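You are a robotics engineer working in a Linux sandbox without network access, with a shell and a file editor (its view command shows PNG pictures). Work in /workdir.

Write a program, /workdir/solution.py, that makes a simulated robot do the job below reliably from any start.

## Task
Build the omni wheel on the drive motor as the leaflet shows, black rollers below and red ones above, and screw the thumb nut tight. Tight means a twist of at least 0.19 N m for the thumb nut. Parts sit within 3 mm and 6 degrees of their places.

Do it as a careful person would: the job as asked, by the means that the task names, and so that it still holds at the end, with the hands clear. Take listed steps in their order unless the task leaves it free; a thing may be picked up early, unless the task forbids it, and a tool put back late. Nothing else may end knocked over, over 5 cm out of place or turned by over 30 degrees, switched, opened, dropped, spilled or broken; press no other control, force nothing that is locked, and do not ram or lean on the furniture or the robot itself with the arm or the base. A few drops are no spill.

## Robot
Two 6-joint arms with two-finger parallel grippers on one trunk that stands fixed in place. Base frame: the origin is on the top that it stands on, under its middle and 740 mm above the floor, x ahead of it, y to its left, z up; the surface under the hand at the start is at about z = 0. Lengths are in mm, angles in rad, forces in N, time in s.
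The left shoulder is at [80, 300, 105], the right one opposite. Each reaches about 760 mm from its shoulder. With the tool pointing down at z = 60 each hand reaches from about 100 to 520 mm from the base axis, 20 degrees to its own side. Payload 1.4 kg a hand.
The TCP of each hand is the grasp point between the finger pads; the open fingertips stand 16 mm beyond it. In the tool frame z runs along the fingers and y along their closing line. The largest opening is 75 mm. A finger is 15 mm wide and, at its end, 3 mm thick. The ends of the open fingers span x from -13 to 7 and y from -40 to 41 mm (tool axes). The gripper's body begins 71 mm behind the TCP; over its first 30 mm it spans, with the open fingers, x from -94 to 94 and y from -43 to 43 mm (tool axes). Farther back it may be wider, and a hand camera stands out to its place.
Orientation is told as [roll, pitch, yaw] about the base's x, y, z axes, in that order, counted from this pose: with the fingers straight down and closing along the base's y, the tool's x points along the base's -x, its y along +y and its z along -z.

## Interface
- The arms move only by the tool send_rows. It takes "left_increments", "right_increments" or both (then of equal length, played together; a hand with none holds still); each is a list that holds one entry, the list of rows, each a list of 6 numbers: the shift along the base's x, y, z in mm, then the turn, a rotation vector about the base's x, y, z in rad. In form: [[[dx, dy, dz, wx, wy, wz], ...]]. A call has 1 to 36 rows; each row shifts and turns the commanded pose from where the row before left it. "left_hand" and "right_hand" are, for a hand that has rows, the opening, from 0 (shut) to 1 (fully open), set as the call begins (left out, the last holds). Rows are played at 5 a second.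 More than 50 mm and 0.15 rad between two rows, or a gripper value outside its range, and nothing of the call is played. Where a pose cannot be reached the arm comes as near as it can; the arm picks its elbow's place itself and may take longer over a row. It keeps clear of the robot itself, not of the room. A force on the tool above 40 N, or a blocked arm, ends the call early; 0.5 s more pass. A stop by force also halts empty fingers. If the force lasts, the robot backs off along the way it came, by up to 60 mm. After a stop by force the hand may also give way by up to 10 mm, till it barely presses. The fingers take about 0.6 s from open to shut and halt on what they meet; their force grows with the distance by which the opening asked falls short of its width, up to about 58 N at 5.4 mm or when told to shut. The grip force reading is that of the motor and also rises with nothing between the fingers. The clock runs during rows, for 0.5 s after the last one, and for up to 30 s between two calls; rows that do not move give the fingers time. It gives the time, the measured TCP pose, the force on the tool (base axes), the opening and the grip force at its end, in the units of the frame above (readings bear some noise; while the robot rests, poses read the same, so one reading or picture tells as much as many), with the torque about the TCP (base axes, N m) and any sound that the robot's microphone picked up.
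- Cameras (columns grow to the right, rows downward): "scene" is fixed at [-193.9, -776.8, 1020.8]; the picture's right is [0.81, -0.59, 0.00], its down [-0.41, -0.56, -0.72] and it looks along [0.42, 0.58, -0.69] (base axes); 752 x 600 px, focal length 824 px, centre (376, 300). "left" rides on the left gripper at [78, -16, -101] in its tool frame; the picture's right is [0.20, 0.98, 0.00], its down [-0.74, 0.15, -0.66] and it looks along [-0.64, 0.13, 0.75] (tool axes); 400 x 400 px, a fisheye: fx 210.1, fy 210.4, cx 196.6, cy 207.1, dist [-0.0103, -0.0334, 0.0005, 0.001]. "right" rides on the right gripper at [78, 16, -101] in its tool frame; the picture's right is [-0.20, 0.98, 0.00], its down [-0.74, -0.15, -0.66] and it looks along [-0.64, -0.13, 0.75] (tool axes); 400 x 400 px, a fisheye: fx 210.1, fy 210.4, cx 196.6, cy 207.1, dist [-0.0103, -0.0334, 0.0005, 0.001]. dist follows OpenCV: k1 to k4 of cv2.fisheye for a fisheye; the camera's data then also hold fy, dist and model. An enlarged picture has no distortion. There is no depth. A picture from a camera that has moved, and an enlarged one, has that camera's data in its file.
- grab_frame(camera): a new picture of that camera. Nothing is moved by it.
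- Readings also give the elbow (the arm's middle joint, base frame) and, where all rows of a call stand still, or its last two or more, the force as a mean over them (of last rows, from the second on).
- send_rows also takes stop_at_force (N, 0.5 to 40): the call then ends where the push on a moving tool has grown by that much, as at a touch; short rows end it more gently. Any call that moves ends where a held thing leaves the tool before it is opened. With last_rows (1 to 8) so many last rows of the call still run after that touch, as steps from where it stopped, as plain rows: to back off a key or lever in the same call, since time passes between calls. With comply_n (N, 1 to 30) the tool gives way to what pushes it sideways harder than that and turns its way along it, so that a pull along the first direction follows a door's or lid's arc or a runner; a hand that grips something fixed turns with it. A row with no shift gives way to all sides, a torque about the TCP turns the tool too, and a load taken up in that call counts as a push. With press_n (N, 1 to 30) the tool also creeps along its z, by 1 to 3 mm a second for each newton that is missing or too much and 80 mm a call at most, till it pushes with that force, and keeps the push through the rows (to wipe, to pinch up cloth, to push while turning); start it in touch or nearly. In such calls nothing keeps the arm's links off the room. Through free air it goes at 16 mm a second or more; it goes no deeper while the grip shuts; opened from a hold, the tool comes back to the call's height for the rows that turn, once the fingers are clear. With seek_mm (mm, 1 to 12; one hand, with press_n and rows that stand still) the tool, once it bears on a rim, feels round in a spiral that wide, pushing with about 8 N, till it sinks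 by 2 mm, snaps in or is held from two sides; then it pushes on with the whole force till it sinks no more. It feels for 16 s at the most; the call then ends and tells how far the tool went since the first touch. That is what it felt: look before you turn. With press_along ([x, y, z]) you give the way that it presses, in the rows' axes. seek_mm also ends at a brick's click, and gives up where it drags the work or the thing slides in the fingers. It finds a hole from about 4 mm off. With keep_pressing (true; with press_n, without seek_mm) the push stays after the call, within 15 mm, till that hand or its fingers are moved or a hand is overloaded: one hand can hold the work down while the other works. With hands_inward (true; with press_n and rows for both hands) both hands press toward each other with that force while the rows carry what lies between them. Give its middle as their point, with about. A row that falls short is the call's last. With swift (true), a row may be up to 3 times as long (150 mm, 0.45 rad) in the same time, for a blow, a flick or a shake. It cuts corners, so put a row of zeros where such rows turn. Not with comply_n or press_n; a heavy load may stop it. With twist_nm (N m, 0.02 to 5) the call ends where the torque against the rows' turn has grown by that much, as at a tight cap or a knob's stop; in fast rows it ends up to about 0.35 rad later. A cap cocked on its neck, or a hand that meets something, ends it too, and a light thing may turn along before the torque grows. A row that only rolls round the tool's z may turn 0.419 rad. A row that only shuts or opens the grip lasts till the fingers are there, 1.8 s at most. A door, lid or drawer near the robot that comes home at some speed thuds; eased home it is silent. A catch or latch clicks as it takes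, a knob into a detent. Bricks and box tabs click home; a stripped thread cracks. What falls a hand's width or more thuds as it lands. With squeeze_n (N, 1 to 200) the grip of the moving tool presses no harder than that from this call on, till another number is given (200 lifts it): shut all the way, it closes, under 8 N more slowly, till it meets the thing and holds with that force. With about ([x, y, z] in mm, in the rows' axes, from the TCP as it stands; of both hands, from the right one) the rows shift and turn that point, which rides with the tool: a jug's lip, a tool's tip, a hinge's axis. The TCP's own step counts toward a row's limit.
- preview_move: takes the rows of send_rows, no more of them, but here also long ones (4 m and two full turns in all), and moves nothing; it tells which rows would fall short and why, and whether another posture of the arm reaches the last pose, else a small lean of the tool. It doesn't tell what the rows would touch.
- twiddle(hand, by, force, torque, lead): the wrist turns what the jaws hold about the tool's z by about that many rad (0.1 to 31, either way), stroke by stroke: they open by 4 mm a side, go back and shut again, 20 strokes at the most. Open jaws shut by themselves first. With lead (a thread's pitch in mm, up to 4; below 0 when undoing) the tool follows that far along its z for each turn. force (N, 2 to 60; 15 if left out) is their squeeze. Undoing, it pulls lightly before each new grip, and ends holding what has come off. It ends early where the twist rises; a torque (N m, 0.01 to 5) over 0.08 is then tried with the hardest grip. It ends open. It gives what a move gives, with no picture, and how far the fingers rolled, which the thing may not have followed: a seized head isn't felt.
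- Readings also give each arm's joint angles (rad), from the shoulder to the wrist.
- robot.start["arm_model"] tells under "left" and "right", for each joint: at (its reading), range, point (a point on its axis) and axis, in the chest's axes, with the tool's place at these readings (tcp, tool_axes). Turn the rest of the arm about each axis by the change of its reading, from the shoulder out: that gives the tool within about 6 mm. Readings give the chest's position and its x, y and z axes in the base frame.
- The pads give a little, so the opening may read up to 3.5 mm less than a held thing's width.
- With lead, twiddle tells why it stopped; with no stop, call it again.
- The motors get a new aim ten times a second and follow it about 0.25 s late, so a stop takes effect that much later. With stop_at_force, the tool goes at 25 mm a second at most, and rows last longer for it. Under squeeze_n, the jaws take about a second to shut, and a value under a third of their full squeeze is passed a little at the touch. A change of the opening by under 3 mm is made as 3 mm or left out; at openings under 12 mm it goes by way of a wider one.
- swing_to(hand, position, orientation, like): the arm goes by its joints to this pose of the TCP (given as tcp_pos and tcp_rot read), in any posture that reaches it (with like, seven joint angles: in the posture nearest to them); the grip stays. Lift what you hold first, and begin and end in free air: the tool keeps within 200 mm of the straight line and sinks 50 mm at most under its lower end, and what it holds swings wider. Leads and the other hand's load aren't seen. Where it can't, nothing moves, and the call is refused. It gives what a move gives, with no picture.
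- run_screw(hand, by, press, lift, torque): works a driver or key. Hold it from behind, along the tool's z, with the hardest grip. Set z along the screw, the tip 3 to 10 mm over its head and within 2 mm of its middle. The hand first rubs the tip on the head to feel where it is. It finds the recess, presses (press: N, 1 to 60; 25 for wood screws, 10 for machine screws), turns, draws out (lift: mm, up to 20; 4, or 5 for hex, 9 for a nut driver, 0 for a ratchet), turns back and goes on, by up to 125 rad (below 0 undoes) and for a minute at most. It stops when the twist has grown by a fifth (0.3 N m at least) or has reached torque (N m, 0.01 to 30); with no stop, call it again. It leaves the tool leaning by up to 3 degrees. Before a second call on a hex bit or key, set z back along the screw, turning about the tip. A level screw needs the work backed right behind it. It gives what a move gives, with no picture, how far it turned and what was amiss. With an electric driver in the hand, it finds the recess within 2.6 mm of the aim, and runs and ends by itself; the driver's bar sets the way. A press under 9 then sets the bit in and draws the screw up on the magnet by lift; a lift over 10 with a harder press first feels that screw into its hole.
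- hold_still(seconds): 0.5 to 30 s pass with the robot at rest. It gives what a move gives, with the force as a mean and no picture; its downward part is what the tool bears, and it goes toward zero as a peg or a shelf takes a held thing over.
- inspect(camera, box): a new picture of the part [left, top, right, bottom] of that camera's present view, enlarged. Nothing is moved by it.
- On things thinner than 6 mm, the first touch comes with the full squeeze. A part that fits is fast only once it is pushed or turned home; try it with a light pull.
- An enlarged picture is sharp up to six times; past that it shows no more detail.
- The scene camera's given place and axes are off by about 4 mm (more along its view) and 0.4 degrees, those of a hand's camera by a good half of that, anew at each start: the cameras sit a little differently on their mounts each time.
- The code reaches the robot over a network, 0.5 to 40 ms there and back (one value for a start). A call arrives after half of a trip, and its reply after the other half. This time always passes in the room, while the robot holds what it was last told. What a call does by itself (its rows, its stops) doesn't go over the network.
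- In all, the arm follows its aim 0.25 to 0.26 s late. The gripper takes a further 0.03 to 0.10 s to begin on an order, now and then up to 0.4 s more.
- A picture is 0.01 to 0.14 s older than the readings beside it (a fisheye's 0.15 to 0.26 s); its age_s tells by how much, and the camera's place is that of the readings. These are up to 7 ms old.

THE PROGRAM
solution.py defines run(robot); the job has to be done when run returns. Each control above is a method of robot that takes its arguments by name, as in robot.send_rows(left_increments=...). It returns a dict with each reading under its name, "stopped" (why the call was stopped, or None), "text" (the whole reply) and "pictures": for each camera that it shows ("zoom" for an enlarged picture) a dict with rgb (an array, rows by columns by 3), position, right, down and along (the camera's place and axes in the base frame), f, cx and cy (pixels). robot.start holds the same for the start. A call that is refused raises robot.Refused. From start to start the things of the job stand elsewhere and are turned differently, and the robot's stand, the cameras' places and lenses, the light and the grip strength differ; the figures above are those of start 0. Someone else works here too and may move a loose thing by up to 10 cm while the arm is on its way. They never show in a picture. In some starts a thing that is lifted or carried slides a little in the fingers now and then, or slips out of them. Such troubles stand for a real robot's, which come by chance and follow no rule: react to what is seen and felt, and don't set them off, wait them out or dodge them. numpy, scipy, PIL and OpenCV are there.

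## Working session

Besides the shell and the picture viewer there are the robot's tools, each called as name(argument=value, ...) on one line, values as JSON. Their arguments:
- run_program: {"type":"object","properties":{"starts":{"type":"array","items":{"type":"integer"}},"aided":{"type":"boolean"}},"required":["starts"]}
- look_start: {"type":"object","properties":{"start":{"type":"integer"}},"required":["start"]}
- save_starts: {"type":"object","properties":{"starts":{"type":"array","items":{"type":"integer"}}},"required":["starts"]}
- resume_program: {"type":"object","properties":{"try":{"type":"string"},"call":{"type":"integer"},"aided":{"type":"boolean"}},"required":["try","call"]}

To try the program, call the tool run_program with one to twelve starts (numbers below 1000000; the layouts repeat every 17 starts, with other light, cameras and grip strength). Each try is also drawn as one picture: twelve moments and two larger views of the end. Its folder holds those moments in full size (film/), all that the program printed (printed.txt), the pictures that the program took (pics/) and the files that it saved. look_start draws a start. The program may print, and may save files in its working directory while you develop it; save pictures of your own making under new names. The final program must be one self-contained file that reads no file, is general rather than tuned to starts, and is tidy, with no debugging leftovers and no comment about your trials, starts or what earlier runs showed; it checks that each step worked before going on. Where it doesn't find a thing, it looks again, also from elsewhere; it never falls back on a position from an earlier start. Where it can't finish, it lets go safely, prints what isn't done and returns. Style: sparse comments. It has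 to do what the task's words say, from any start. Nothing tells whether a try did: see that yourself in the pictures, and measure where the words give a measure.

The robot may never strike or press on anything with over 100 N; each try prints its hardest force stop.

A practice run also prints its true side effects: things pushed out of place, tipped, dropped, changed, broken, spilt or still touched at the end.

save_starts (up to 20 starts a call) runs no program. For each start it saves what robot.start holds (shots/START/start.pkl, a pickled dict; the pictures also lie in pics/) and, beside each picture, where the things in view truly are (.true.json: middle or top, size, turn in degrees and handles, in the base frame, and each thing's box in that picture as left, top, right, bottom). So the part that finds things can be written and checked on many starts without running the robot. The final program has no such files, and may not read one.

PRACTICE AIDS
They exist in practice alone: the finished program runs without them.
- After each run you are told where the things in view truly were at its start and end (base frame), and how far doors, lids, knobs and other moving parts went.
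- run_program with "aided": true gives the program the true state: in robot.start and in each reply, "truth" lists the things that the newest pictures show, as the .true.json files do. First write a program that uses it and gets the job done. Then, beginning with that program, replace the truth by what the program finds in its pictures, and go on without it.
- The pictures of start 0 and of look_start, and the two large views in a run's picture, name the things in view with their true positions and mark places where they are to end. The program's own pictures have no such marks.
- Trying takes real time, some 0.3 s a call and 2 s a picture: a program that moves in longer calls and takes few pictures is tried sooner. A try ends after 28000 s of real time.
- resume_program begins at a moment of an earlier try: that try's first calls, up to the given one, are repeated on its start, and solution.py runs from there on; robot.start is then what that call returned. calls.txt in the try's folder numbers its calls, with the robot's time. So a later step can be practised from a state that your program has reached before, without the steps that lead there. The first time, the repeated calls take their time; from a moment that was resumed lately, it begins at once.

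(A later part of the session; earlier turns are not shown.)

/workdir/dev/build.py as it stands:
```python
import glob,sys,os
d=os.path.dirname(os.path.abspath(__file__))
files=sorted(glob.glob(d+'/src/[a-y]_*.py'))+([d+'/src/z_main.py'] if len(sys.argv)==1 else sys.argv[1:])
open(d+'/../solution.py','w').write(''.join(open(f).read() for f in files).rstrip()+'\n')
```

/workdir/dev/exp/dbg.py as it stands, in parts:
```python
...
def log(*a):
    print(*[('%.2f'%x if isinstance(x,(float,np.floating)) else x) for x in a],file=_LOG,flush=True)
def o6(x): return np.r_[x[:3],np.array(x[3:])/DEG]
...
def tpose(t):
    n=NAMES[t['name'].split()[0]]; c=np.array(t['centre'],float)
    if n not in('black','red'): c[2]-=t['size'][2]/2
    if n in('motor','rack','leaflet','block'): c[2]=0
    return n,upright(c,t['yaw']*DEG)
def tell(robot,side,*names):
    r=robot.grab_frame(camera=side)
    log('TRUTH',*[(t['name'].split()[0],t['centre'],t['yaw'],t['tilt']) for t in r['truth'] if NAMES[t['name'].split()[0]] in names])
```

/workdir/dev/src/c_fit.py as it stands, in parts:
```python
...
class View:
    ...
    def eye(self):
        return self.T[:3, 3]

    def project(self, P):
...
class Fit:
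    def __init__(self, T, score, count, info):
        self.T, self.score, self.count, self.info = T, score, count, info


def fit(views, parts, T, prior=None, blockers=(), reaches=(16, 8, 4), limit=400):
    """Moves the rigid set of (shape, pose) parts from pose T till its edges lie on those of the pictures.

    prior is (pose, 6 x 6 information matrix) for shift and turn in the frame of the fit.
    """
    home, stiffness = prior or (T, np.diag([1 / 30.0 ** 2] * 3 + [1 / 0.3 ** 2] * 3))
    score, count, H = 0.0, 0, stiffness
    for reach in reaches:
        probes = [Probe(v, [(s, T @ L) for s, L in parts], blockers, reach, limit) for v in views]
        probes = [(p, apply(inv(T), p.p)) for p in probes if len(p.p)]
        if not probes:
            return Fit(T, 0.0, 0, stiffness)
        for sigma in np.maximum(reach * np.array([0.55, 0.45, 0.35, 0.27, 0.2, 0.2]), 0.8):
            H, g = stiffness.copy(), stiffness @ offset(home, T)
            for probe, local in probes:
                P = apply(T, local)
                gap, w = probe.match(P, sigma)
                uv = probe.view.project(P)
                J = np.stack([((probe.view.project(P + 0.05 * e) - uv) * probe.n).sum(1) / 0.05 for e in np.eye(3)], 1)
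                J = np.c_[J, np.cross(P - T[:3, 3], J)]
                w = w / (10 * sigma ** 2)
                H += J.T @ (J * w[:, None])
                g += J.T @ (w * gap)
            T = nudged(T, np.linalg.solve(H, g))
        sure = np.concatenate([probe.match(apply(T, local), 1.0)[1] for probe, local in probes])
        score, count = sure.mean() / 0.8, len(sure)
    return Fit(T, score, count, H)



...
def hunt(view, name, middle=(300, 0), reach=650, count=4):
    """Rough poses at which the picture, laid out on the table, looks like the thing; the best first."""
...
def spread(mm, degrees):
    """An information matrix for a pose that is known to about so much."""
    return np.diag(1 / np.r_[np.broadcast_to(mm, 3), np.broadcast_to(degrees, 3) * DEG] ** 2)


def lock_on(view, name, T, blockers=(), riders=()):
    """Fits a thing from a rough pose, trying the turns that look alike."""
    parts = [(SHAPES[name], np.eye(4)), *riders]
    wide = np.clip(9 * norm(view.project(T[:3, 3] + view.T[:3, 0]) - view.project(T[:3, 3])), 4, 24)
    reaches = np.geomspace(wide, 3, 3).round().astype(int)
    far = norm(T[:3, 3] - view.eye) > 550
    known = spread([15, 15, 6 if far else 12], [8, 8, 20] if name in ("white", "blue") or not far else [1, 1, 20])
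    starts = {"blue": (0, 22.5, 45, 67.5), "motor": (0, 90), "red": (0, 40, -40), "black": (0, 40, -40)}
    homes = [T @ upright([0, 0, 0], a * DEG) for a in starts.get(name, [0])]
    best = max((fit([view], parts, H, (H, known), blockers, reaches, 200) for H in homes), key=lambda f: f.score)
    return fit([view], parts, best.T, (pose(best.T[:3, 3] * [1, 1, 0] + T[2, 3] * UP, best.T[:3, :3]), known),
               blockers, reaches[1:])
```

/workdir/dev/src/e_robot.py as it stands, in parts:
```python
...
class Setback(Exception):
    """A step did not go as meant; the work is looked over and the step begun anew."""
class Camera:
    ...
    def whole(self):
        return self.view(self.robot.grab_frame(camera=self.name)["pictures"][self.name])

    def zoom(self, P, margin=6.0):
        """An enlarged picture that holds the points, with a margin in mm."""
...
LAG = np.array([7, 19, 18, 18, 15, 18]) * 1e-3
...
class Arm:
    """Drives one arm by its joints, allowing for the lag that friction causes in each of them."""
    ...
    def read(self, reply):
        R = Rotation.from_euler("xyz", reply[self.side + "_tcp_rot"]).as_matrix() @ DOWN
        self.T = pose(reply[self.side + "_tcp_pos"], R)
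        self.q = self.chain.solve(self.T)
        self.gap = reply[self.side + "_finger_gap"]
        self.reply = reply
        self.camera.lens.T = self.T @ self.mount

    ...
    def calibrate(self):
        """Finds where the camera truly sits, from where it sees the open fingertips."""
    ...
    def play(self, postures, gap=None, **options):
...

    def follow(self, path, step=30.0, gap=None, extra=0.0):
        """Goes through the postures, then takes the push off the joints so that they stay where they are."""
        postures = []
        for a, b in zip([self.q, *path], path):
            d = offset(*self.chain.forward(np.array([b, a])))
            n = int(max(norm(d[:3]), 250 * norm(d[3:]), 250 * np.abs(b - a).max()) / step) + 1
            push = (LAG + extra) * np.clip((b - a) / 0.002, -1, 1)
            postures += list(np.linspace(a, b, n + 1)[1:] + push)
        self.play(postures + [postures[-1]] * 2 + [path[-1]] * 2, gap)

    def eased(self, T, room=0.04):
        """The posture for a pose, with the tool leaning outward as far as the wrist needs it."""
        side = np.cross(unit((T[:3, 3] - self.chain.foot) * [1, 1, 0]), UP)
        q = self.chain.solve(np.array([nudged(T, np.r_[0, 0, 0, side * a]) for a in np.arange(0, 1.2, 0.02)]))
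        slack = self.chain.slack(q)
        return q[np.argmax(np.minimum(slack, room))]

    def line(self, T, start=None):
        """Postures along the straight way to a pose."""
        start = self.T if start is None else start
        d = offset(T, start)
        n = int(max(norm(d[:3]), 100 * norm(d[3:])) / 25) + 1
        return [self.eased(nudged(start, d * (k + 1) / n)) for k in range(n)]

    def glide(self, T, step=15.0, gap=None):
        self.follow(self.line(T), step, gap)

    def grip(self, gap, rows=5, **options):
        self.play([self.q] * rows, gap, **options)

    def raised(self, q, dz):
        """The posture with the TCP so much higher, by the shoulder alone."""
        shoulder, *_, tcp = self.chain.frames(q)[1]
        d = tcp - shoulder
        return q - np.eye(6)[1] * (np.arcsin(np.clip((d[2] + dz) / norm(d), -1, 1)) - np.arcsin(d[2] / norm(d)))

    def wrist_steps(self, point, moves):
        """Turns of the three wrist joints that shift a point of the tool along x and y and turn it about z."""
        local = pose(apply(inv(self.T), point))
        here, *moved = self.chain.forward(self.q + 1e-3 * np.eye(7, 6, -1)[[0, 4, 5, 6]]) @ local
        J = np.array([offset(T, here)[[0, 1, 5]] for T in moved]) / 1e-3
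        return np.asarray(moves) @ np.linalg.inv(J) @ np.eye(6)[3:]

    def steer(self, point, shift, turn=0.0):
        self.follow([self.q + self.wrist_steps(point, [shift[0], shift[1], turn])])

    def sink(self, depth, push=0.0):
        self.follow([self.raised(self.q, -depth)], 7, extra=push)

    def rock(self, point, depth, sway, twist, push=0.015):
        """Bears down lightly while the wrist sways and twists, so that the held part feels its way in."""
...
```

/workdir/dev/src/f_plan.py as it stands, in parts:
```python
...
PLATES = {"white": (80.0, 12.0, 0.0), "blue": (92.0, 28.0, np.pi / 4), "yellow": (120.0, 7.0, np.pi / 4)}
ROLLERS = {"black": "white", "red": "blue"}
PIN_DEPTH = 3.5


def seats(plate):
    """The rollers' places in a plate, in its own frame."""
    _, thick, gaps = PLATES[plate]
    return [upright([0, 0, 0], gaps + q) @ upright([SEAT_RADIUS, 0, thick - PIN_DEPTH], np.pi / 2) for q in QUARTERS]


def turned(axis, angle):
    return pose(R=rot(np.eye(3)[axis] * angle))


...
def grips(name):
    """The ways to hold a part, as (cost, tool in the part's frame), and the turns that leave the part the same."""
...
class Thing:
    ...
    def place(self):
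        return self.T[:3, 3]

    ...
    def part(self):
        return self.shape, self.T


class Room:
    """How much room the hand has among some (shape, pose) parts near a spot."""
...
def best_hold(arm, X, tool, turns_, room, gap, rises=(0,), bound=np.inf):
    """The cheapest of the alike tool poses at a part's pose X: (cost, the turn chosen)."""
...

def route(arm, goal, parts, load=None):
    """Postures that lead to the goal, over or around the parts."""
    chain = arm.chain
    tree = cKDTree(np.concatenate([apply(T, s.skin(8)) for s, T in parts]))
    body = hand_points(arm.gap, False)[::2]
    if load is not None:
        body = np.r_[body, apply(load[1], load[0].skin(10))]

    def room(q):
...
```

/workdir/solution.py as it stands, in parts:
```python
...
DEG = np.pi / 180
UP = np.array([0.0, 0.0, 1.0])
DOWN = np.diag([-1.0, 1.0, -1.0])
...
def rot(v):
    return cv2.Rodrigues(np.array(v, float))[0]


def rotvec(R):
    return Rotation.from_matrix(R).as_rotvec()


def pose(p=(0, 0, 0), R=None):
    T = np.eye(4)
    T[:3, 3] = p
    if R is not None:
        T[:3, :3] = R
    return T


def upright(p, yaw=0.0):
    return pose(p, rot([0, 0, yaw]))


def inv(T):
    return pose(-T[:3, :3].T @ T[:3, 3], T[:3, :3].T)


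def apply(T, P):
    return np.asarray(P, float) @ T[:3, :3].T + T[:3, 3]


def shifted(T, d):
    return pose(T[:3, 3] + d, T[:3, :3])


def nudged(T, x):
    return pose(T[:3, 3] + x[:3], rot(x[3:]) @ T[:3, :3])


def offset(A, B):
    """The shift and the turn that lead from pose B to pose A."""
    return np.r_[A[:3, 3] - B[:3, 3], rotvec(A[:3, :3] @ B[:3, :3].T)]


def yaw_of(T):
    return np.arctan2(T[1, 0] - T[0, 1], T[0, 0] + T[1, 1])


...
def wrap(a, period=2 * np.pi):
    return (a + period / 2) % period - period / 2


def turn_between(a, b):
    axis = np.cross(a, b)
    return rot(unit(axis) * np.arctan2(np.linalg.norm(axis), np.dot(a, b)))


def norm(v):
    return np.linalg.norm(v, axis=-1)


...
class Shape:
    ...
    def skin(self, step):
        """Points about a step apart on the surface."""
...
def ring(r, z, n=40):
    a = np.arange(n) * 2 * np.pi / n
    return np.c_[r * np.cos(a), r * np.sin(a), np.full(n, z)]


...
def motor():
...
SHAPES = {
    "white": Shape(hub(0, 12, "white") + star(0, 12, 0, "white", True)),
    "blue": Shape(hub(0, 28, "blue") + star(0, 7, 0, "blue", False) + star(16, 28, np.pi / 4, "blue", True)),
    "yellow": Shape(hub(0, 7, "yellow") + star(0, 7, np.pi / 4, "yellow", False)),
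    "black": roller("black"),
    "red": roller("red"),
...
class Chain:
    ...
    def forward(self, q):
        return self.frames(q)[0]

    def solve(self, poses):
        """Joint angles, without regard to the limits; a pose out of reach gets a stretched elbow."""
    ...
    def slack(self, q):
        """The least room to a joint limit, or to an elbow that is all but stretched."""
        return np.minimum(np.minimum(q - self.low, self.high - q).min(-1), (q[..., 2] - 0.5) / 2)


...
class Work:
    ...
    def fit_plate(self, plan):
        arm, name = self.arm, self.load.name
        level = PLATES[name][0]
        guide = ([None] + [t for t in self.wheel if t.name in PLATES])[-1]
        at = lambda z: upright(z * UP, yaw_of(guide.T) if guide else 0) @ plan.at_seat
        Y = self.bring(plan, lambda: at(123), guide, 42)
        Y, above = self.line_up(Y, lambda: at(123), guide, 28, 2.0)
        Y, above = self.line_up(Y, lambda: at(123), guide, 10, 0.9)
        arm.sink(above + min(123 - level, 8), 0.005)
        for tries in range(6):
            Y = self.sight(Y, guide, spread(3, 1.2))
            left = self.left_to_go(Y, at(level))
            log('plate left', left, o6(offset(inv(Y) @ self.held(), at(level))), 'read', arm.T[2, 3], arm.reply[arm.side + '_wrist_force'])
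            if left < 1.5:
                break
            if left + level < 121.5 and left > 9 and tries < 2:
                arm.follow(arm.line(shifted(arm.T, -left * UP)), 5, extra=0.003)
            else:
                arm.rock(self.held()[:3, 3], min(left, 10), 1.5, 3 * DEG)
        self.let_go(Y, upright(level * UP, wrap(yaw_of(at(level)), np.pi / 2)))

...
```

```bash
cd /workdir/dev; python3 - <<'E'
p='src/c_fit.py'; s=open(p).read()
a=s.index('def lock_on(')
s=s[:a]+'''def scattered(T, rings, step=11.0):
    return [shifted(T, d) for k in range(rings + 1) for d in ring(k * step, 0, max(6 * k, 1))]


def lookalikes(name, T, riders=()):
    angles = {"blue": (0, 22.5, 45, 67.5), "motor": (0, 90, 180, 270) if riders else (0, 90),
              "red": (0, 40, -40), "black": (0, 40, -40)}
    return [T @ upright([0, 0, 0], a * DEG) for a in angles.get(name, [0])]


def lock_on(view, name, starts, blockers=(), riders=()):
    """Fits a thing from each of some rough poses, and gives the best fit."""
    pivot = pose(90 * UP * (name == "motor"))
    parts = [(s, inv(pivot) @ L) for s, L in [(SHAPES[name], np.eye(4)), *riders]]
    here = (starts[0] @ pivot)[:3, 3]
    wide = np.clip(9 * norm(view.project(here + view.T[:3, 0]) - view.project(here)), 4, 24)
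    reaches = np.geomspace(wide, 3, 3).round().astype(int)
    far = norm(here - view.eye) > 550
    known = spread([15, 15, 6 if far else 12], [8, 8, 20] if name in PLATES or not far else [1, 1, 20])
    best = max((fit([view], parts, T @ pivot, (T @ pivot, known), blockers, reaches, 150) for T in starts),
               key=lambda f: f.merit)
    best = fit([view], parts, best.T, (shifted(best.T, (here[2] - best.T[2, 3]) * UP), known), blockers, reaches[1:])
    best.T = best.T @ inv(pivot)
    return best
'''
s=s.replace('''    def __init__(self, T, score, count, info):
        self.T, self.score, self.count, self.info = T, score, count, info
''','''    def __init__(self, T, score, count):
        self.T, self.score, self.count = T, score, count
        self.merit = score * min(count / 40, 1)
''').replace("return Fit(T, 0.0, 0, stiffness)","return Fit(T, 0.0, 0)").replace("return Fit(T, score, count, H)","return Fit(T, score, count)").replace("score, count, H = 0.0, 0, stiffness","score, count = 0.0, 0")
open(p,'w').write(s)
p='src/e_robot.py'; s=open(p).read()
a=s.index('    def follow('); b=s.index('    def eased(')
s=s[:a]+'''    def follow(self, path, step=30.0, gap=None, extra=0.0, wait=0, **options):
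        """Goes through the postures, then takes the push off the joints so that they stay where they are."""
        postures = [self.q] * wait
        for a, b in zip([self.q, *path], path):
            d = offset(*self.chain.forward(np.array([b, a])))
            n = int(max(norm(d[:3]), 250 * norm(d[3:]), 250 * np.abs(b - a).max()) / step) + 1
            push = (LAG + extra) * np.clip((b - a) / 0.002, -1, 1)
            postures += list(np.linspace(a, b, n + 1)[1:] + push)
        self.play(postures + [postures[-1]] * 2 + [path[-1]] * 2, gap, **options)

'''+s[b:]
a=s.index('    def steer('); b=s.index('    def sink(')
s=s[:a]+'''    def trim(self, point, shift, turn=0.0):
        """A fine move of a point of the tool: sideways by the wrist, up or down by the shoulder."""
        q = self.q + self.wrist_steps(point, [shift[0], shift[1], turn])
        rise = shift[2] + point[2] - apply(self.chain.forward(q) @ inv(self.T), point)[2]
        self.follow([self.raised(q, rise) if abs(rise) > 1.2 else q])

'''+s[b:]
open(p,'w').write(s)
E
cat > src/g_work.py <<'E'


# ---------------------------------------------------------------- handling the parts

ANCHOR = pose([0, 0, 110])
OPENING = {"white": (54, 44), "blue": (54, 44), "yellow": (54, 44), "black": (41, 36), "red": (41, 36), "nut": (54, 47)}
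WIDTH = {"white": 34, "blue": 34, "yellow": 34, "black": 26, "red": 26, "nut": 35}
SQUEEZE = {"black": 22, "red": 22, "nut": 22}


def alike(name, T, like):
    """The pose that looks the same as T and lies nearest to another."""
    if name in ROLLERS or name == "nut":
        k = 0 if name in ROLLERS else 2
        axis = T[:3, k] * np.sign(T[:3, k] @ like[:3, k])
        return pose(T[:3, 3], turn_between(like[:3, k], axis) @ like[:3, :3])
    return T @ turned(2, np.round(yaw_of(inv(T) @ like) / (np.pi / 2)) * np.pi / 2)


def outline(name, T):
    return apply(T, SHAPES[name].skin(15))


class Plan:
    def __init__(self, cost, arm=None, thing=None, seat=None, tool=None, turn=None):
        self.cost, self.arm, self.thing, self.seat, self.tool, self.turn = cost, arm, thing, seat, tool, turn


class Work:
    """Takes parts and fits them, watching through the hand's camera."""

    def __init__(self, robot):
        self.robot = robot
        self.arms = [Arm(robot, side) for side in ("left", "right")]
        self.arm = self.arms[0]
        self.things = [Thing("mast", np.eye(4))]
        self.wheel = [Thing("motor", np.eye(4))]
        self.motor = None
        self.seen = None
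        self.load = None

    def named(self, name):
        return [t for t in self.things if t.name == name]

    def fitted(self, name):
        return [t for t in self.wheel if t.name == name]

    def wheel_parts(self, M, without=None):
        return [(t.shape, M @ t.T) for t in self.wheel if t is not without]

    def parts(self):
        return [t.part for t in self.things] + (self.wheel_parts(self.motor) if self.motor is not None else [])

    def held(self):
        return self.arm.T @ self.load.T

    def in_hand(self):
        return self.arm.parts() + ([(self.load.shape, self.held())] if self.load else [])

    def travel(self, q, gap=None):
        path = route(self.arm, q, self.parts(), self.load and self.load.part)
        self.arm.follow(path, 22 if self.load else 32, gap)

    def free_seats(self, name):
        if name not in ROLLERS:
            return [pose(UP * (PLATES[name][0] if name in PLATES else NUT_SEAT))]
        plate, = self.fitted(ROLLERS[name])
        places = [plate.T @ L for L in seats(plate.name)]
        return [L for L in places if all(norm(t.place - L[:3, 3]) > 20 for t in self.fitted(name))]

    def hold_at_seat(self, arm, name, seat, tool, room, bound=np.inf):
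        if name == "nut":
            return best_sweep(arm, self.motor, tool, room, OPENING[name][1])[:2]
        rise = 10 if name in ROLLERS else 132 - seat[2, 3]
        return best_hold(arm, self.motor @ seat, tool, grips(name)[1], room, OPENING[name][1], (0, rise), bound)

    def choose(self, name, seat):
        """The best arm, part and hold for bringing a part to a seat on the wheel."""
        ways, turns_ = grips(name)
        sources = [(t, Room(self.parts(), t.place)) for t in self.named(name)]
        room, best = Room(self.parts(), self.motor[:3, 3]), Plan(np.inf)
        for (c, tool), arm in itertools.product(sorted(ways, key=lambda w: w[0]), self.arms):
            c += arm is not self.arm
            b, at_seat = self.hold_at_seat(arm, name, seat, tool, room, best.cost - c)
            for thing, around in sources if at_seat is not None else []:
                a, turn = best_hold(arm, thing.T, tool, turns_, around, OPENING[name][0], (0, 20), best.cost - c - b)
                if turn is not None:
                    best = Plan(a + b + c, arm, thing, seat, tool, turn)
        return best

    def see(self, name, T, known):
        """A close look at one part."""
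        view = self.arm.camera.zoom(outline(name, T), 8)
        found = fit([view], [(SHAPES[name], np.eye(4))], T, (T, known), self.arm.parts())
        if found.score < 0.45:
            found = lock_on(view, name, scattered(T, 2, 5), self.arm.parts())
        if found.merit < 0.4:
            raise Setback("the " + name + " is out of sight")
        return alike(name, found.T, T)

    def spot(self, name, T, riders=()):
        """Finds a thing in the hand camera's whole view: where it is thought to be, or else nearby."""
        view, blockers = self.arm.camera.whole(), self.in_hand()
        best = lock_on(view, name, scattered(T, 3 if name == "motor" else 2), blockers, riders)
        if best.merit < 0.55 or name == "motor" and not riders:
            others = [lock_on(view, name, [S for L in lookalikes(name, rough, riders) for S in scattered(L, 1)],
                              blockers, riders) for rough in [best.T] + hunt(view, name, T[:3, 3], 130, 3)]
            best = max([best] + others, key=lambda f: f.merit - norm(f.T[:3, 3] - T[:3, 3]) / 1000)
        log('spot', name, best.score, best.count, o6(offset(best.T, T)))
        if best.merit < 0.5:
            raise Setback("the " + name + " is not where it was")
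        return best.T

    def close_in(self, name, X, tool, heights):
        """Brings the open hand to its hold on a part, and gives the part's pose."""
        arm = self.arm
        for height in heights:
            error = offset(shifted(X @ tool, height * UP), arm.T)
            log('pick', height, o6(error))
            if norm(error[:2]) < 1.5 and abs(error[2]) < 2 and norm(error[3:]) < 3 * DEG:
                break
            if norm(error[:3]) > 7 or norm(error[3:]) > 3 * DEG:
                arm.glide(nudged(arm.T, error))
            else:
                arm.trim(arm.T[:3, 3], error[:3])
            X = self.see(name, X, spread(4, 2))
        if norm(offset(X @ tool, arm.T)[:3]) > 5:
            raise Setback("the hand does not get to the " + name)
        return X

    def take(self, plan):
        arm, thing, name = self.arm, plan.thing, plan.thing.name
        self.travel(arm.eased(shifted(thing.T @ plan.turn @ plan.tool, 55 * UP)), OPENING[name][0])
        X = alike(name, self.spot(name, thing.T), thing.T)
        if norm(X[:2, 3] - thing.place[:2]) > 30 or abs(yaw_of(inv(thing.T) @ X)) > 15 * DEG:
            thing.T = upright([*X[:2, 3], thing.place[2]], yaw_of(X))
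            raise Setback("the " + name + " has been moved")
        X = self.close_in(name, self.see(name, X @ plan.turn, spread(8, 5)), plan.tool, (20, 0, 0, 0, 0))
        arm.grip(0, 7, squeeze_n=SQUEEZE.get(name, 200))
        log('gap', arm.gap, arm.reply[arm.side + '_grasp_force'])
        if abs(arm.gap - WIDTH[name]) > 5:
            raise Setback("the " + name + " is not gripped")
        self.load = Thing(name, inv(arm.T) @ X)
        self.things.remove(thing)
        arm.glide(shifted(arm.T, 40 * UP))
        self.load.T = inv(arm.T) @ self.see(name, self.held(), spread(4, 5))
        log('held', o6(offset(inv(self.load.T), plan.tool)), arm.gap)

    def find_wheel(self):
        Y = self.spot("motor", self.motor, self.wheel_parts(np.eye(4))[1:])
        if norm((Y @ ANCHOR)[:2, 3] - self.motor[:2, 3]) > 30 or abs(yaw_of(inv(self.motor) @ Y)) > 15 * DEG:
            self.motor = upright((Y @ ANCHOR)[:3, 3] * [1, 1, 0], yaw_of(Y))
            raise Setback("the motor has been moved")
        self.seen = Y

    def refit_wheel(self, views, known, without=None):
        A, blockers = self.seen @ ANCHOR, self.in_hand() + ([(without.shape, self.seen @ without.T)] if without else [])
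        found = fit(views, self.wheel_parts(inv(ANCHOR), without), A, (A, known), blockers)
        self.seen = found.T @ inv(ANCHOR)
        if found.score < 0.4:
            self.find_wheel()

    def sight(self, known=spread(3, 1.2)):
        """Sees the held part and the wheel together."""
        arm, load, X = self.arm, self.load, self.held()
        top = [t for t in self.wheel if t.name not in ROLLERS][-1]
        wide = apply(self.seen, ring(45, 60, 8) if top.name == "motor" else ring(60, top.place[2] + 6, 12))
        views = [arm.camera.zoom(outline(load.name, X), 8), arm.camera.zoom(np.r_[wide, [X[:3, 3]]], 6)]
        blockers = arm.parts() + self.wheel_parts(self.seen)
        found = fit(views, [(load.shape, np.eye(4))], X, (X, spread(2, 3)), blockers, (10, 5, 3))
        load.T = inv(arm.T) @ (alike(load.name, found.T, X) if found.score > 0.45 else self.see(load.name, X, spread(5, 8)))
        self.refit_wheel(views, known)
        if top.name != "motor":
            P = self.seen @ top.T
            P = fit(views, [(top.shape, np.eye(4))], P, (P, spread(1, [0.5, 0.5, 2])),
                    self.in_hand() + self.wheel_parts(self.seen, top), (6, 3)).T
            self.turn_plate(top, yaw_of(inv(self.seen) @ P))
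            self.seen = P @ inv(top.T)

    def turn_plate(self, plate, yaw):
        """Notes a plate's play on the shaft; its rollers turn with it."""
        turn = turned(2, np.clip(wrap(yaw, np.pi / 2), -0.07, 0.07) - yaw_of(plate.T))
        for t in self.wheel:
            if t is plate or ROLLERS.get(t.name) == plate.name:
                t.T = turn @ t.T

    def line_up(self, base, seat, height, tolerance):
        """Brings the held part over a seat (in the frame of a fitted part) so that the shoulder would lower it there."""
        arm = self.arm
        for tries in range(6):
            X, goal = self.held(), self.seen @ base.T @ seat
            above = turn_between(self.seen[:3, 2], UP) @ (X[:3, 3] - goal[:3, 3])
            lowered = arm.chain.forward(arm.raised(arm.q, -above[2])) @ self.load.T
            miss = -above - (lowered[:3, 3] - X[:3, 3])
            turn = rotvec(alike(self.load.name, goal, lowered)[:3, :3] @ lowered[:3, :3].T)
            log('line', height, 'above', above[2], 'miss', miss[:2], 'turn', turn / DEG)
            coarse = abs(above[2] - height) > 9 or norm(miss[:2]) > 6 or norm(turn[:2]) > 3 * DEG
            if not coarse and (tries > 3 or norm(miss[:2]) < tolerance and abs(turn[2]) < 1.5 * tolerance * DEG):
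                return above[2]
            if coarse:
                q = arm.chain.solve(nudged(lowered, np.r_[miss, turn]) @ inv(self.load.T))
                arm.follow([arm.raised(q, height)], 10)
            else:
                arm.trim(X[:3, 3], [*miss[:2], (height - above[2]) * (abs(height - above[2]) > 3)], turn[2])
            self.sight()
        raise Setback("the " + self.load.name + " does not get over its seat")

    def bring(self, seat, height):
        """Carries the part over its seat and finds the wheel there."""
        arm = self.arm
        self.travel(arm.raised(arm.chain.solve(self.motor @ seat @ inv(self.load.T)), height))
        self.find_wheel()
        self.sight(spread(6, 3))

    def lies(self, base, seat):
        """Where the held part is, seen from its seat."""
        return inv(self.seen @ base.T @ seat) @ self.held()

    def let_go(self, seat):
        """Opens, draws the hand up, and sees that the part sits."""
        arm, name = self.arm, self.load.name
        arm.grip(OPENING[name][1], 4)
        self.load, part = None, Thing(name, seat)
        arm.glide(shifted(arm.T, 25 * UP), 8)
        views = [arm.camera.zoom(outline(name, self.seen @ seat), 12),
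                 arm.camera.zoom(apply(self.seen, np.r_[ring(62, 60, 12), ring(62, 130, 12)]), 6)]
        self.refit_wheel(views, spread(4, 1.5), part)
        X = self.seen @ seat
        found = fit(views, [(part.shape, np.eye(4))], X, (X, spread(4, 5)), arm.parts() + self.wheel_parts(self.seen))
        lies = inv(self.seen) @ alike(name, found.T, X)
        log('LIES', name, o6(offset(inv(seat) @ lies, np.eye(4))), found.score)
        self.wheel.append(part)
        if name in PLATES:
            self.turn_plate(part, yaw_of(lies))
        arm.glide(shifted(arm.T, 30 * UP))

    def fit_plate(self, seat, turn):
        arm, level = self.arm, seat[2, 3]
        base = [t for t in self.wheel if t.name not in ROLLERS][-1]
        at = lambda z: pose((z - base.place[2]) * UP) @ turn
        self.bring(pose(140 * UP) @ turn, 28)
        self.line_up(base, at(140), 13, 1.5)
        above = self.line_up(base, at(123), 10, 0.9)
        arm.sink(above + min(123 - level, 8), 0.005)
        for tries in range(6):
            self.sight()
            left = self.lies(base, at(level))[2, 3]
            log('plate left', left, o6(offset(self.lies(base, at(level)), np.eye(4))), 'read', arm.T[2, 3], arm.reply[arm.side + '_wrist_force'])
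            if left < 1.5:
                break
            if left + level < 121.5 and left > 9 and tries < 3:
                arm.follow(arm.line(shifted(arm.T, -left * UP)), 5, extra=0.003)
            else:
                arm.rock(self.held()[:3, 3], min(left, 6), 1.5, 3 * DEG)
        self.let_go(upright(level * UP, yaw_of(base.T)))

    def fit_roller(self, place, turn):
        arm = self.arm
        base, = self.fitted(ROLLERS[self.load.name])
        seat, caught = inv(base.T) @ place @ turn, []
        self.bring(place @ turn, 40)
        for tries in range(7):
            aim = min(np.arange(-3, 3.1, 0.25), key=lambda x: abs(x) + 3 * sum(max(1.2 - abs(x - c), 0) for c in caught))
            arm.sink(self.line_up(base, seat @ pose([aim, 0, 0]), 19.5, 0.6), 0.003)
            self.sight()
            lies = turn @ self.lies(base, seat)
            log('roller left', aim, o6(offset(lies @ inv(turn), np.eye(4))), 'read', arm.T[2, 3], arm.reply[arm.side + '_wrist_force'])
            if lies[2, 3] < 3:
                return self.let_go(base.T @ seat @ inv(turn))
            if lies[2, 3] > 9:
                caught.append((inv(turn) @ lies)[0, 3])
            arm.sink(lies[2, 3] - 20)
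            self.sight()
        raise Setback("the " + self.load.name + " roller does not go in")

    def fit_nut(self, seat, turn):
        arm, base = self.arm, self.wheel[0]
        at = pose(141 * UP) @ turn
        self.bring(at, 28)
        above = self.line_up(base, at, 8, 0.6)
        for k in range(2):
            arm.sink(above + 2, 0.003)
            self.sight()
            lies = self.lies(base, at)
            log('nut left', o6(offset(lies, np.eye(4))), 'read', arm.T[2, 3], arm.reply[arm.side + '_wrist_force'])
            tell(self.robot, arm.side, 'nut', 'motor')
            above = 1
        self.tighten()

    def park(self):
        arm = self.arm
        heading = np.sign(arm.chain.foot[1]) * 55 * DEG
        self.travel(arm.eased(upright(arm.chain.foot, heading) @ pose([230, 0, 330], DOWN)))

    def use(self, arm):
        if arm is not self.arm:
            self.park()
            self.arm = arm

    def add(self, name):
        places = self.free_seats(name)
        if self.load is None:
            plan = max((self.choose(name, L) for L in places), key=lambda p: p.cost)
            log('PLAN', name, plan.cost, plan.arm.side, 'pitch', np.arccos(-plan.tool[2, 2]) / DEG, plan.tool[:3, 3], plan.seat[:3, 3])
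            self.use(plan.arm)
            self.take(plan)
            places.sort(key=lambda L: L is not plan.seat)
        room = Room(self.parts(), self.motor[:3, 3])
        for seat in places:
            cost, turn = self.hold_at_seat(self.arm, name, seat, inv(self.load.T), room)
            if turn is not None:
                return (self.fit_plate if name in PLATES else self.fit_roller if name in ROLLERS else self.fit_nut)(seat, turn)
        raise Setback("no seat for this hold")
E
python3 - <<'E'
p='src/f_plan.py'; s=open(p).read()
s=s.replace('PIN_DEPTH = 3.5\n','PIN_DEPTH, NUT_SEAT, PITCH = 3.5, 127.0, 1.5\n')
s=s.replace('def route(','''def best_sweep(arm, M, tool, room, gap):
    """The longest clockwise stroke at the nut: (cost, the turn at which it begins, its angle)."""
    yaws = np.arange(0, 720, 5) * DEG
    poses = np.array([M @ upright(NUT_SEAT * UP, a) @ tool for a in yaws[:72]])
    ok = np.min([arm.chain.slack(arm.chain.solve(pose(z * UP) @ poses)) for z in (0, 16)], 0) > 0.09
    ok[ok] = [room.around(T, gap) > 1.5 for T in poses[ok]]
    run = list(itertools.accumulate(np.tile(ok, 2), lambda n, good: (n + 1) * good, initial=0))[1:]
    angle = min(5 * (max(run) - 1), 130)
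    if angle < 45:
        return np.inf, None, 0.0
    return 3 * (130 / angle - 1), turned(2, yaws[np.argmax(run)] - (5 * (max(run) - 1) - angle) / 2 * DEG), angle * DEG


def route(''')
open(p,'w').write(s)
E
cat >> exp/dbg.py <<'E'
_follow0=Arm.follow; _FOL=open('follow.pkl','wb')
def _follow(self,path,*a,**k):
    q0=self.q; _follow0(self,path,*a,**k)
    pickle.dump((self.side,q0,path[-2] if len(path)>1 else q0,path[-1],self.q,a,k),_FOL); _FOL.flush()
Arm.follow=_follow
E
cat > exp/e10.py <<'E'
def cheat(w,robot):
    for t in robot.start['truth']:
        n,T=tpose(t)
        if n=='motor': w.motor=T
        else: w.things.append(Thing(n,T))
    for a in w.arms: log('calib',a.calibrate(),a.camera.fix[:3,3])
    w.arm=w.arms[1]; w.park(); w.arm=w.arms[0]
def tighten(self):
    arm=self.arm; tool=inv(self.load.T); X=self.held()
    cost,turn,angle=best_sweep(arm,self.motor,tool,Room(self.parts(),self.motor[:3,3]),47); log('sweep',angle/DEG)
    nut=Thing('nut',pose(141*UP)); self.load=None
    def look():
        v=[arm.camera.zoom(apply(self.seen,np.r_[ring(62,110,12),ring(20,160,12)]),6),arm.camera.zoom(outline('nut',self.seen@nut.T),10)]
        self.refit_wheel(v,spread(4,1.5),nut); N=self.seen@nut.T
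        f=fit(v,[(nut.shape,np.eye(4))],N,(N,spread(3,3)),arm.parts()+self.wheel_parts(self.seen))
        L=inv(self.seen)@alike('nut',f.T,N); log('nutlook',o6(offset(L,np.eye(4))),f.score,'axis',apply(self.seen,[0,0,140]),'tilt',self.seen[:2,2]/DEG)
        nut.T=pose(L[2,3]*UP)
    tw=[.3]; stops=0
    for k in range(42):
        X0=alike('nut',self.seen@nut.T,self.seen@turn) if k else X
        A=np.linspace(0,angle,int(angle/.13)+1)
        path=[arm.chain.solve(X0@upright(-(PITCH*a/2/np.pi+1.5*(k<3))*UP,-a)@tool) for a in A]
        tn=[.3,.3,.5,.8,1.2,2][stops]
        try:
            arm.follow(path[1:],45 if not stops else 12,0,wait=4,squeeze_n=15 if stops<1 else 200,twist_nm=tn)
        except Setback as e:
            log('STOP',tn,e,'turned',yaw_of(inv(X0)@arm.T@inv(tool))/DEG,arm.reply['text'][:900]); stops+=1
            arm.play([arm.q]*3); log('  after',arm.reply[arm.side+'_ft_torque'],arm.reply[arm.side+'_wrist_force'],(arm.q-arm.chain.solve(arm.aim))*1e3)
        log('stroke',k,'lag',(arm.q-path[-1])*1e3,'gap',arm.gap,arm.reply[arm.side+'_ft_torque'],arm.reply[arm.side+'_wrist_force'])
        arm.grip(47,4)
        if k<3 or k%6==0 or stops: look()
        tell(self.robot,arm.side,'nut','motor')
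        if stops>5: break
        a1=-yaw_of(inv(X0)@arm.T@inv(tool)); X1=alike('nut',self.seen@nut.T,self.seen@turn)
        arm.follow([arm.chain.solve(X1@turned(2,-a)@tool) for a in np.linspace(a1,0,int(abs(a1)/.13)+2)[1:]],45)
        look(); e=offset(alike('nut',self.seen@nut.T,self.seen@turn)@tool,arm.T); log('  err',o6(e))
        if norm(e[:3])>2: arm.trim(arm.T[:3,3],e[:3]); look()
    arm.glide(shifted(arm.T,50*UP))
Work.tighten=tighten
def previews(w,robot):
    arm=w.arms[1]; out=[]
    for r in(90,120,150,180,210,240):
        for lean in(-20,0,15,30):
            for roll in(0,50,100):
                for z in(25,):
                    T=upright(arm.chain.foot,0)@pose([r,0,z],rot([0,-lean*DEG,0])@DOWN@rot([0,0,roll*DEG]))
                    if arm.chain.slack(arm.chain.solve(T))<.02: continue
                    U=shifted(T,80*UP)
                    rr=robot.preview_move(right_increments=[[offset(U,arm.aim).tolist(),offset(T,U).tolist()]])
                    out.append((r,lean,roll,T,rr['text'])); log('PV',r,lean,roll,rr['text'][:260].replace('\n',' '))
    pickle.dump(out,open('pv.pkl','wb'))
def run(robot):
    w=Work(robot); x=[t for t in robot.start['truth'] if t['name'].startswith('drive')][0]['centre'][0]
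    if x==304: return previews(w,robot)
    cheat(w,robot)
    for name in (['white','blue','yellow','nut'] if x in(306,332) else ['white']+['black']*4+['blue']+['red']*4+['yellow']):
        for k in range(3):
            try: w.add(name); break
            except Setback as e:
                log('SETBACK',e); print(name,e)
                if not w.load: w.arm.grip(OPENING[name][0])
                w.arm.glide(shifted(w.arm.T,40*UP))
        else: return
        tell(robot,w.arm.side,name,'motor')
E
python3 build.py exp/dbg.py exp/e10.py; python3 -c "
import sys; sys.path.insert(0,'..'); import os; os.chdir('/tmp'); sys.path.insert(0,'/workdir'); import solution"; python3 -m pyflakes ../solution.py 2>&1 | head
```

```text
python3.13: No module named pyflakes
```

run_program(starts=[0,11,3,12,9], aided=true)

```text
start 0: the program crashed; ended at 440 s after 342 calls; force stops 0; side effects: none; picture: runs/015_start0/film.png
truly, at the start (base frame, mm): drive motor middle [306.0, -49.0, 72.0], turned -79.0 degrees; white star plate middle [257.0, 181.0, 20.0], turned -108.0 degrees; blue star plate middle [344.0, 416.0, 14.0], turned -60.0 degrees; yellow star plate middle [432.0, 213.0, 18.0], turned -110.0 degrees; black roller middle [356.0, -203.0, 22.0], turned -117.0 degrees; black roller middle [359.0, -306.0, 22.0], turned -117.0 degrees; black roller middle [445.0, -249.0, 22.0], turned -117.0 degrees; black roller middle [448.0, -352.0, 22.0], turned -117.0 degrees; red roller middle [315.0, -283.0, 22.0], turned -117.0 degrees; red roller middle [400.0, -226.0, 22.0], turned -117.0 degrees; red roller middle [403.0, -329.0, 22.0], turned -117.0 degrees; red roller middle [489.0, -272.0, 22.0], turned -117.0 degrees; thumb nut middle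 [477.0, 35.0, 8.0], turned -148.0 degrees; roller rack middle [402.0, -278.0, 13.0], turned -117.0 degrees; round block middle [397.0, 352.0, 7.0], turned -115.0 degrees; round block middle [432.0, 213.0, 7.0], turned -110.0 degrees
truly, at the end (base frame, mm): drive motor middle [313.0, -35.0, 72.0], turned -104.0 degrees; white star plate middle [313.0, -35.0, 86.0], turned -102.0 degrees; blue star plate middle [313.0, -35.0, 106.0], turned -102.0 degrees; yellow star plate middle [313.0, -35.0, 124.0], turned -102.0 degrees; black roller middle [356.0, -203.0, 22.0], turned -117.0 degrees; black roller middle [359.0, -306.0, 22.0], turned -117.0 degrees; black roller middle [445.0, -249.0, 22.0], turned -117.0 degrees; black roller middle [448.0, -352.0, 22.0], turned -117.0 degrees; red roller middle [315.0, -283.0, 22.0], turned -117.0 degrees; red roller middle [400.0, -226.0, 22.0], turned -117.0 degrees; red roller middle [403.0, -329.0, 22.0], turned -117.0 degrees; red roller middle [489.0, -272.0, 22.0], turned -117.0 degrees; thumb nut middle [313.0, -35.0, 135.0], turned -124.0 degrees; round block middle [279.0, 194.0, 7.0], turned -117.0 degrees; roller rack middle [402.0, -278.0, 13.0], turned -117.0 degrees; round block middle [443.0, 217.0, 7.0], turned -111.0 degrees
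nut the motor has been moved
Traceback (most recent call last):
  File "solution.py", line 1326, in run
    try: w.add(name); break
         ~~~~~^^^^^^
  File "solution.py", line 1223, in add
    log('PLAN', name, plan.cost, plan.arm.side, 'pitch', np.arccos(-plan.tool[2, 2]) / DEG, plan.tool[:3, 3], plan.seat[:3, 3])
                                 ^^^^^^^^^^^^^
AttributeError: 'NoneType' object has no attribute 'side'

start 11: the program ran to its end; ended at 46 s after 48 calls; force stops 0; side effects: none; picture: runs/015_start11/film.png
truly, at the start (base frame, mm): drive motor middle [332.0, -3.0, 72.0], turned 67.0 degrees; white star plate middle [224.0, 261.0, 17.0], turned 50.0 degrees; blue star plate middle [263.0, 486.0, 14.0], turned -42.0 degrees; yellow star plate middle [421.0, 244.0, 18.0], turned -122.0 degrees; black roller middle [201.0, -155.0, 22.0], turned -88.0 degrees; black roller middle [254.0, -243.0, 22.0], turned -88.0 degrees; black roller middle [301.0, -151.0, 22.0], turned -88.0 degrees; black roller middle [353.0, -240.0, 22.0], turned -88.0 degrees; red roller middle [204.0, -245.0, 22.0], turned -88.0 degrees; red roller middle [251.0, -153.0, 22.0], turned -88.0 degrees; red roller middle [304.0, -241.0, 22.0], turned -88.0 degrees; red roller middle [351.0, -150.0, 22.0], turned -88.0 degrees; thumb nut middle [479.0, 117.0, 8.0], turned 110.0 degrees; round block middle [421.0, 244.0, 7.0], turned -122.0 degrees; round block middle [267.0, 244.0, 7.0], turned -106.0 degrees; round block middle [274.0, 392.0, 7.0], turned -79.0 degrees
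truly, at the end (base frame, mm): drive motor middle [332.0, -3.0, 72.0], turned 67.0 degrees; white star plate middle [224.0, 261.0, 17.0], turned 50.0 degrees; blue star plate middle [263.0, 486.0, 14.0], turned -42.0 degrees; yellow star plate middle [421.0, 244.0, 18.0], turned -122.0 degrees; black roller middle [201.0, -155.0, 22.0], turned -88.0 degrees; black roller middle [254.0, -243.0, 22.0], turned -88.0 degrees; black roller middle [301.0, -151.0, 22.0], turned -88.0 degrees; black roller middle [353.0, -240.0, 22.0], turned -88.0 degrees; red roller middle [204.0, -245.0, 22.0], turned -88.0 degrees; red roller middle [251.0, -153.0, 22.0], turned -88.0 degrees; red roller middle [304.0, -241.0, 22.0], turned -88.0 degrees; red roller middle [351.0, -150.0, 22.0], turned -88.0 degrees; thumb nut middle [479.0, 117.0, 8.0], turned 110.0 degrees; round block middle [267.0, 244.0, 7.0], turned -106.0 degrees; round block middle [421.0, 244.0, 7.0], turned -122.0 degrees; round block middle [274.0, 392.0, 7.0], turned -79.0 degrees
white the hand does not get to the white
white the hand does not get to the white
white the hand does not get to the white

start 3: the program ran to its end; ended at 1 s after 72 calls; force stops 0; side effects: none; picture: runs/015_start3/film.png
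truly, at the start (base frame, mm): drive motor middle [304.0, -117.0, 72.0], turned 18.0 degrees; white star plate middle [299.0, 98.0, 15.0], turned 91.0 degrees; blue star plate middle [344.0, 333.0, 21.0], turned 33.0 degrees; yellow star plate middle [445.0, 77.0, 18.0], turned -97.0 degrees; black roller middle [173.0, -302.0, 22.0], turned -74.0 degrees; black roller middle [246.0, -374.0, 22.0], turned -74.0 degrees; black roller middle [269.0, -274.0, 22.0], turned -74.0 degrees; black roller middle [342.0, -346.0, 22.0], turned -74.0 degrees; red roller middle [198.0, -388.0, 22.0], turned -74.0 degrees; red roller middle [221.0, -288.0, 22.0], turned -74.0 degrees; red roller middle [294.0, -360.0, 22.0], turned -74.0 degrees; red roller middle [317.0, -260.0, 22.0], turned -74.0 degrees; thumb nut middle [550.0, -341.0, 8.0], turned -131.0 degrees; round block middle [402.0, 281.0, 7.0], turned -104.0 degrees; roller rack middle [258.0, -324.0, 13.0], turned -74.0 degrees; round block middle [330.0, 145.0, 7.0], turned -94.0 degrees
truly, at the end (base frame, mm): drive motor middle [304.0, -117.0, 72.0], turned 18.0 degrees; white star plate middle [299.0, 98.0, 15.0], turned 91.0 degrees; blue star plate middle [344.0, 333.0, 21.0], turned 33.0 degrees; yellow star plate middle [445.0, 77.0, 18.0], turned -97.0 degrees; black roller middle [173.0, -302.0, 22.0], turned -74.0 degrees; black roller middle [246.0, -374.0, 22.0], turned -74.0 degrees; black roller middle [269.0, -274.0, 22.0], turned -74.0 degrees; black roller middle [342.0, -346.0, 22.0], turned -74.0 degrees; red roller middle [198.0, -388.0, 22.0], turned -74.0 degrees; red roller middle [221.0, -288.0, 22.0], turned -74.0 degrees; red roller middle [294.0, -360.0, 22.0], turned -74.0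 degrees; red roller middle [317.0, -260.0, 22.0], turned -74.0 degrees; thumb nut middle [550.0, -341.0, 8.0], turned -131.0 degrees; round block middle [402.0, 281.0, 7.0], turned -104.0 degrees; roller rack middle [258.0, -324.0, 13.0], turned -74.0 degrees; round block middle [330.0, 145.0, 7.0], turned -94.0 degrees

start 12: the program ran to its end; ended at 449 s after 397 calls; force stops 0; side effects: none; picture: runs/015_start12/film.png
truly, at the start (base frame, mm): drive motor middle [346.0, -3.0, 72.0], turned 58.0 degrees; white star plate middle [330.0, 167.0, 19.0], turned -92.0 degrees; blue star plate middle [306.0, 385.0, 24.0], turned -6.0 degrees; yellow star plate middle [470.0, 249.0, 18.0], turned -97.0 degrees; black roller middle [316.0, -188.0, 22.0], turned -107.0 degrees; black roller middle [337.0, -289.0, 22.0], turned -107.0 degrees; black roller middle [411.0, -217.0, 22.0], turned -107.0 degrees; black roller middle [433.0, -318.0, 22.0], turned -107.0 degrees; red roller middle [290.0, -274.0, 22.0], turned -107.0 degrees; red roller middle [364.0, -203.0, 22.0], turned -107.0 degrees; red roller middle [385.0, -303.0, 22.0], turned -107.0 degrees; red roller middle [459.0, -232.0, 22.0], turned -107.0 degrees; thumb nut middle [497.0, 109.0, 8.0], turned 38.0 degrees; roller rack middle [375.0, -253.0, 13.0], turned -107.0 degrees; round block middle [470.0, 249.0, 7.0], turned -97.0 degrees; round block middle [341.0, 198.0, 7.0], turned -82.0 degrees
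truly, at the end (base frame, mm): drive motor middle [346.0, -3.0, 72.0], turned 58.0 degrees; white star plate middle [346.0, -2.0, 86.0], turned -32.0 degrees; blue star plate middle [346.0, -3.0, 106.0], turned -122.0 degrees; yellow star plate middle [347.0, -3.0, 124.0], turned -122.0 degrees; black roller middle [370.0, 37.0, 89.0], turned -32.0 degrees; black roller middle [322.0, -41.0, 89.0], turned 148.0 degrees; black roller middle [307.0, 22.0, 89.0], turned -122.0 degrees; black roller middle [385.0, -27.0, 89.0], turned -122.0 degrees; red roller middle [390.0, 8.0, 117.0], turned -77.0 degrees; red roller middle [336.0, 42.0, 117.0], turned -167.0 degrees; red roller middle [301.0, -13.0, 117.0], turned -77.0 degrees; red roller middle [356.0, -47.0, 117.0], turned -167.0 degrees; thumb nut middle [497.0, 109.0, 8.0], turned 38.0 degrees; round block middle [342.0, 198.0, 7.0], turned -82.0 degrees; roller rack middle [375.0, -253.0, 13.0], turned -107.0 degrees; round block middle [470.0, 249.0, 7.0], turned -97.0 degrees

start 9: the program ran to its end; ended at 474 s after 424 calls; force stops 0; side effects: none; picture: runs/015_start9/film.png
truly, at the start (base frame, mm): drive motor middle [364.0, 22.0, 72.0], turned -72.0 degrees; white star plate middle [273.0, 182.0, 14.0], turned 102.0 degrees; blue star plate middle [206.0, 479.0, 14.0], turned 134.0 degrees; yellow star plate middle [433.0, 226.0, 18.0], turned -67.0 degrees; black roller middle [251.0, -253.0, 22.0], turned -57.0 degrees; black roller middle [342.0, -302.0, 22.0], turned -57.0 degrees; black roller middle [335.0, -199.0, 22.0], turned -57.0 degrees; black roller middle [426.0, -247.0, 22.0], turned -57.0 degrees; red roller middle [300.0, -329.0, 22.0], turned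 -57.0 degrees; red roller middle [293.0, -226.0, 22.0], turned -57.0 degrees; red roller middle [384.0, -274.0, 22.0], turned -57.0 degrees; red roller middle [377.0, -172.0, 22.0], turned -57.0 degrees; thumb nut middle [485.0, 40.0, 8.0], turned 7.0 degrees; round block middle [433.0, 226.0, 7.0], turned -67.0 degrees; roller rack middle [339.0, -250.0, 13.0], turned -57.0 degrees; round block middle [310.0, 240.0, 7.0], turned -90.0 degrees
truly, at the end (base frame, mm): drive motor middle [364.0, 22.0, 72.0], turned -72.0 degrees; white star plate middle [364.0, 22.0, 86.0], turned 18.0 degrees; blue star plate middle [364.0, 22.0, 106.0], turned 17.0 degrees; yellow star plate middle [364.0, 22.0, 124.0], turned -73.0 degrees; black roller middle [378.0, -21.0, 89.0], turned 18.0 degrees; black roller middle [320.0, 8.0, 89.0], turned 108.0 degrees; black roller middle [407.0, 37.0, 89.0], turned -72.0 degrees; black roller middle [350.0, 66.0, 89.0], turned 18.0 degrees; red roller middle [323.0, 44.0, 117.0], turned 62.0 degrees; red roller middle [386.0, 63.0, 117.0], turned -28.0 degrees; red roller middle [343.0, -19.0, 117.0], turned -28.0 degrees; red roller middle [404.0, 1.0, 117.0], turned -118.0 degrees; thumb nut middle [485.0, 40.0, 8.0], turned 7.0 degrees; round block middle [310.0, 240.0, 7.0], turned -90.0 degrees; round block middle [442.0, 238.0, 7.0], turned -70.0 degrees; wheel leaflet middle [667.0, 83.0, 133.0], turned -84.0 degrees
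```

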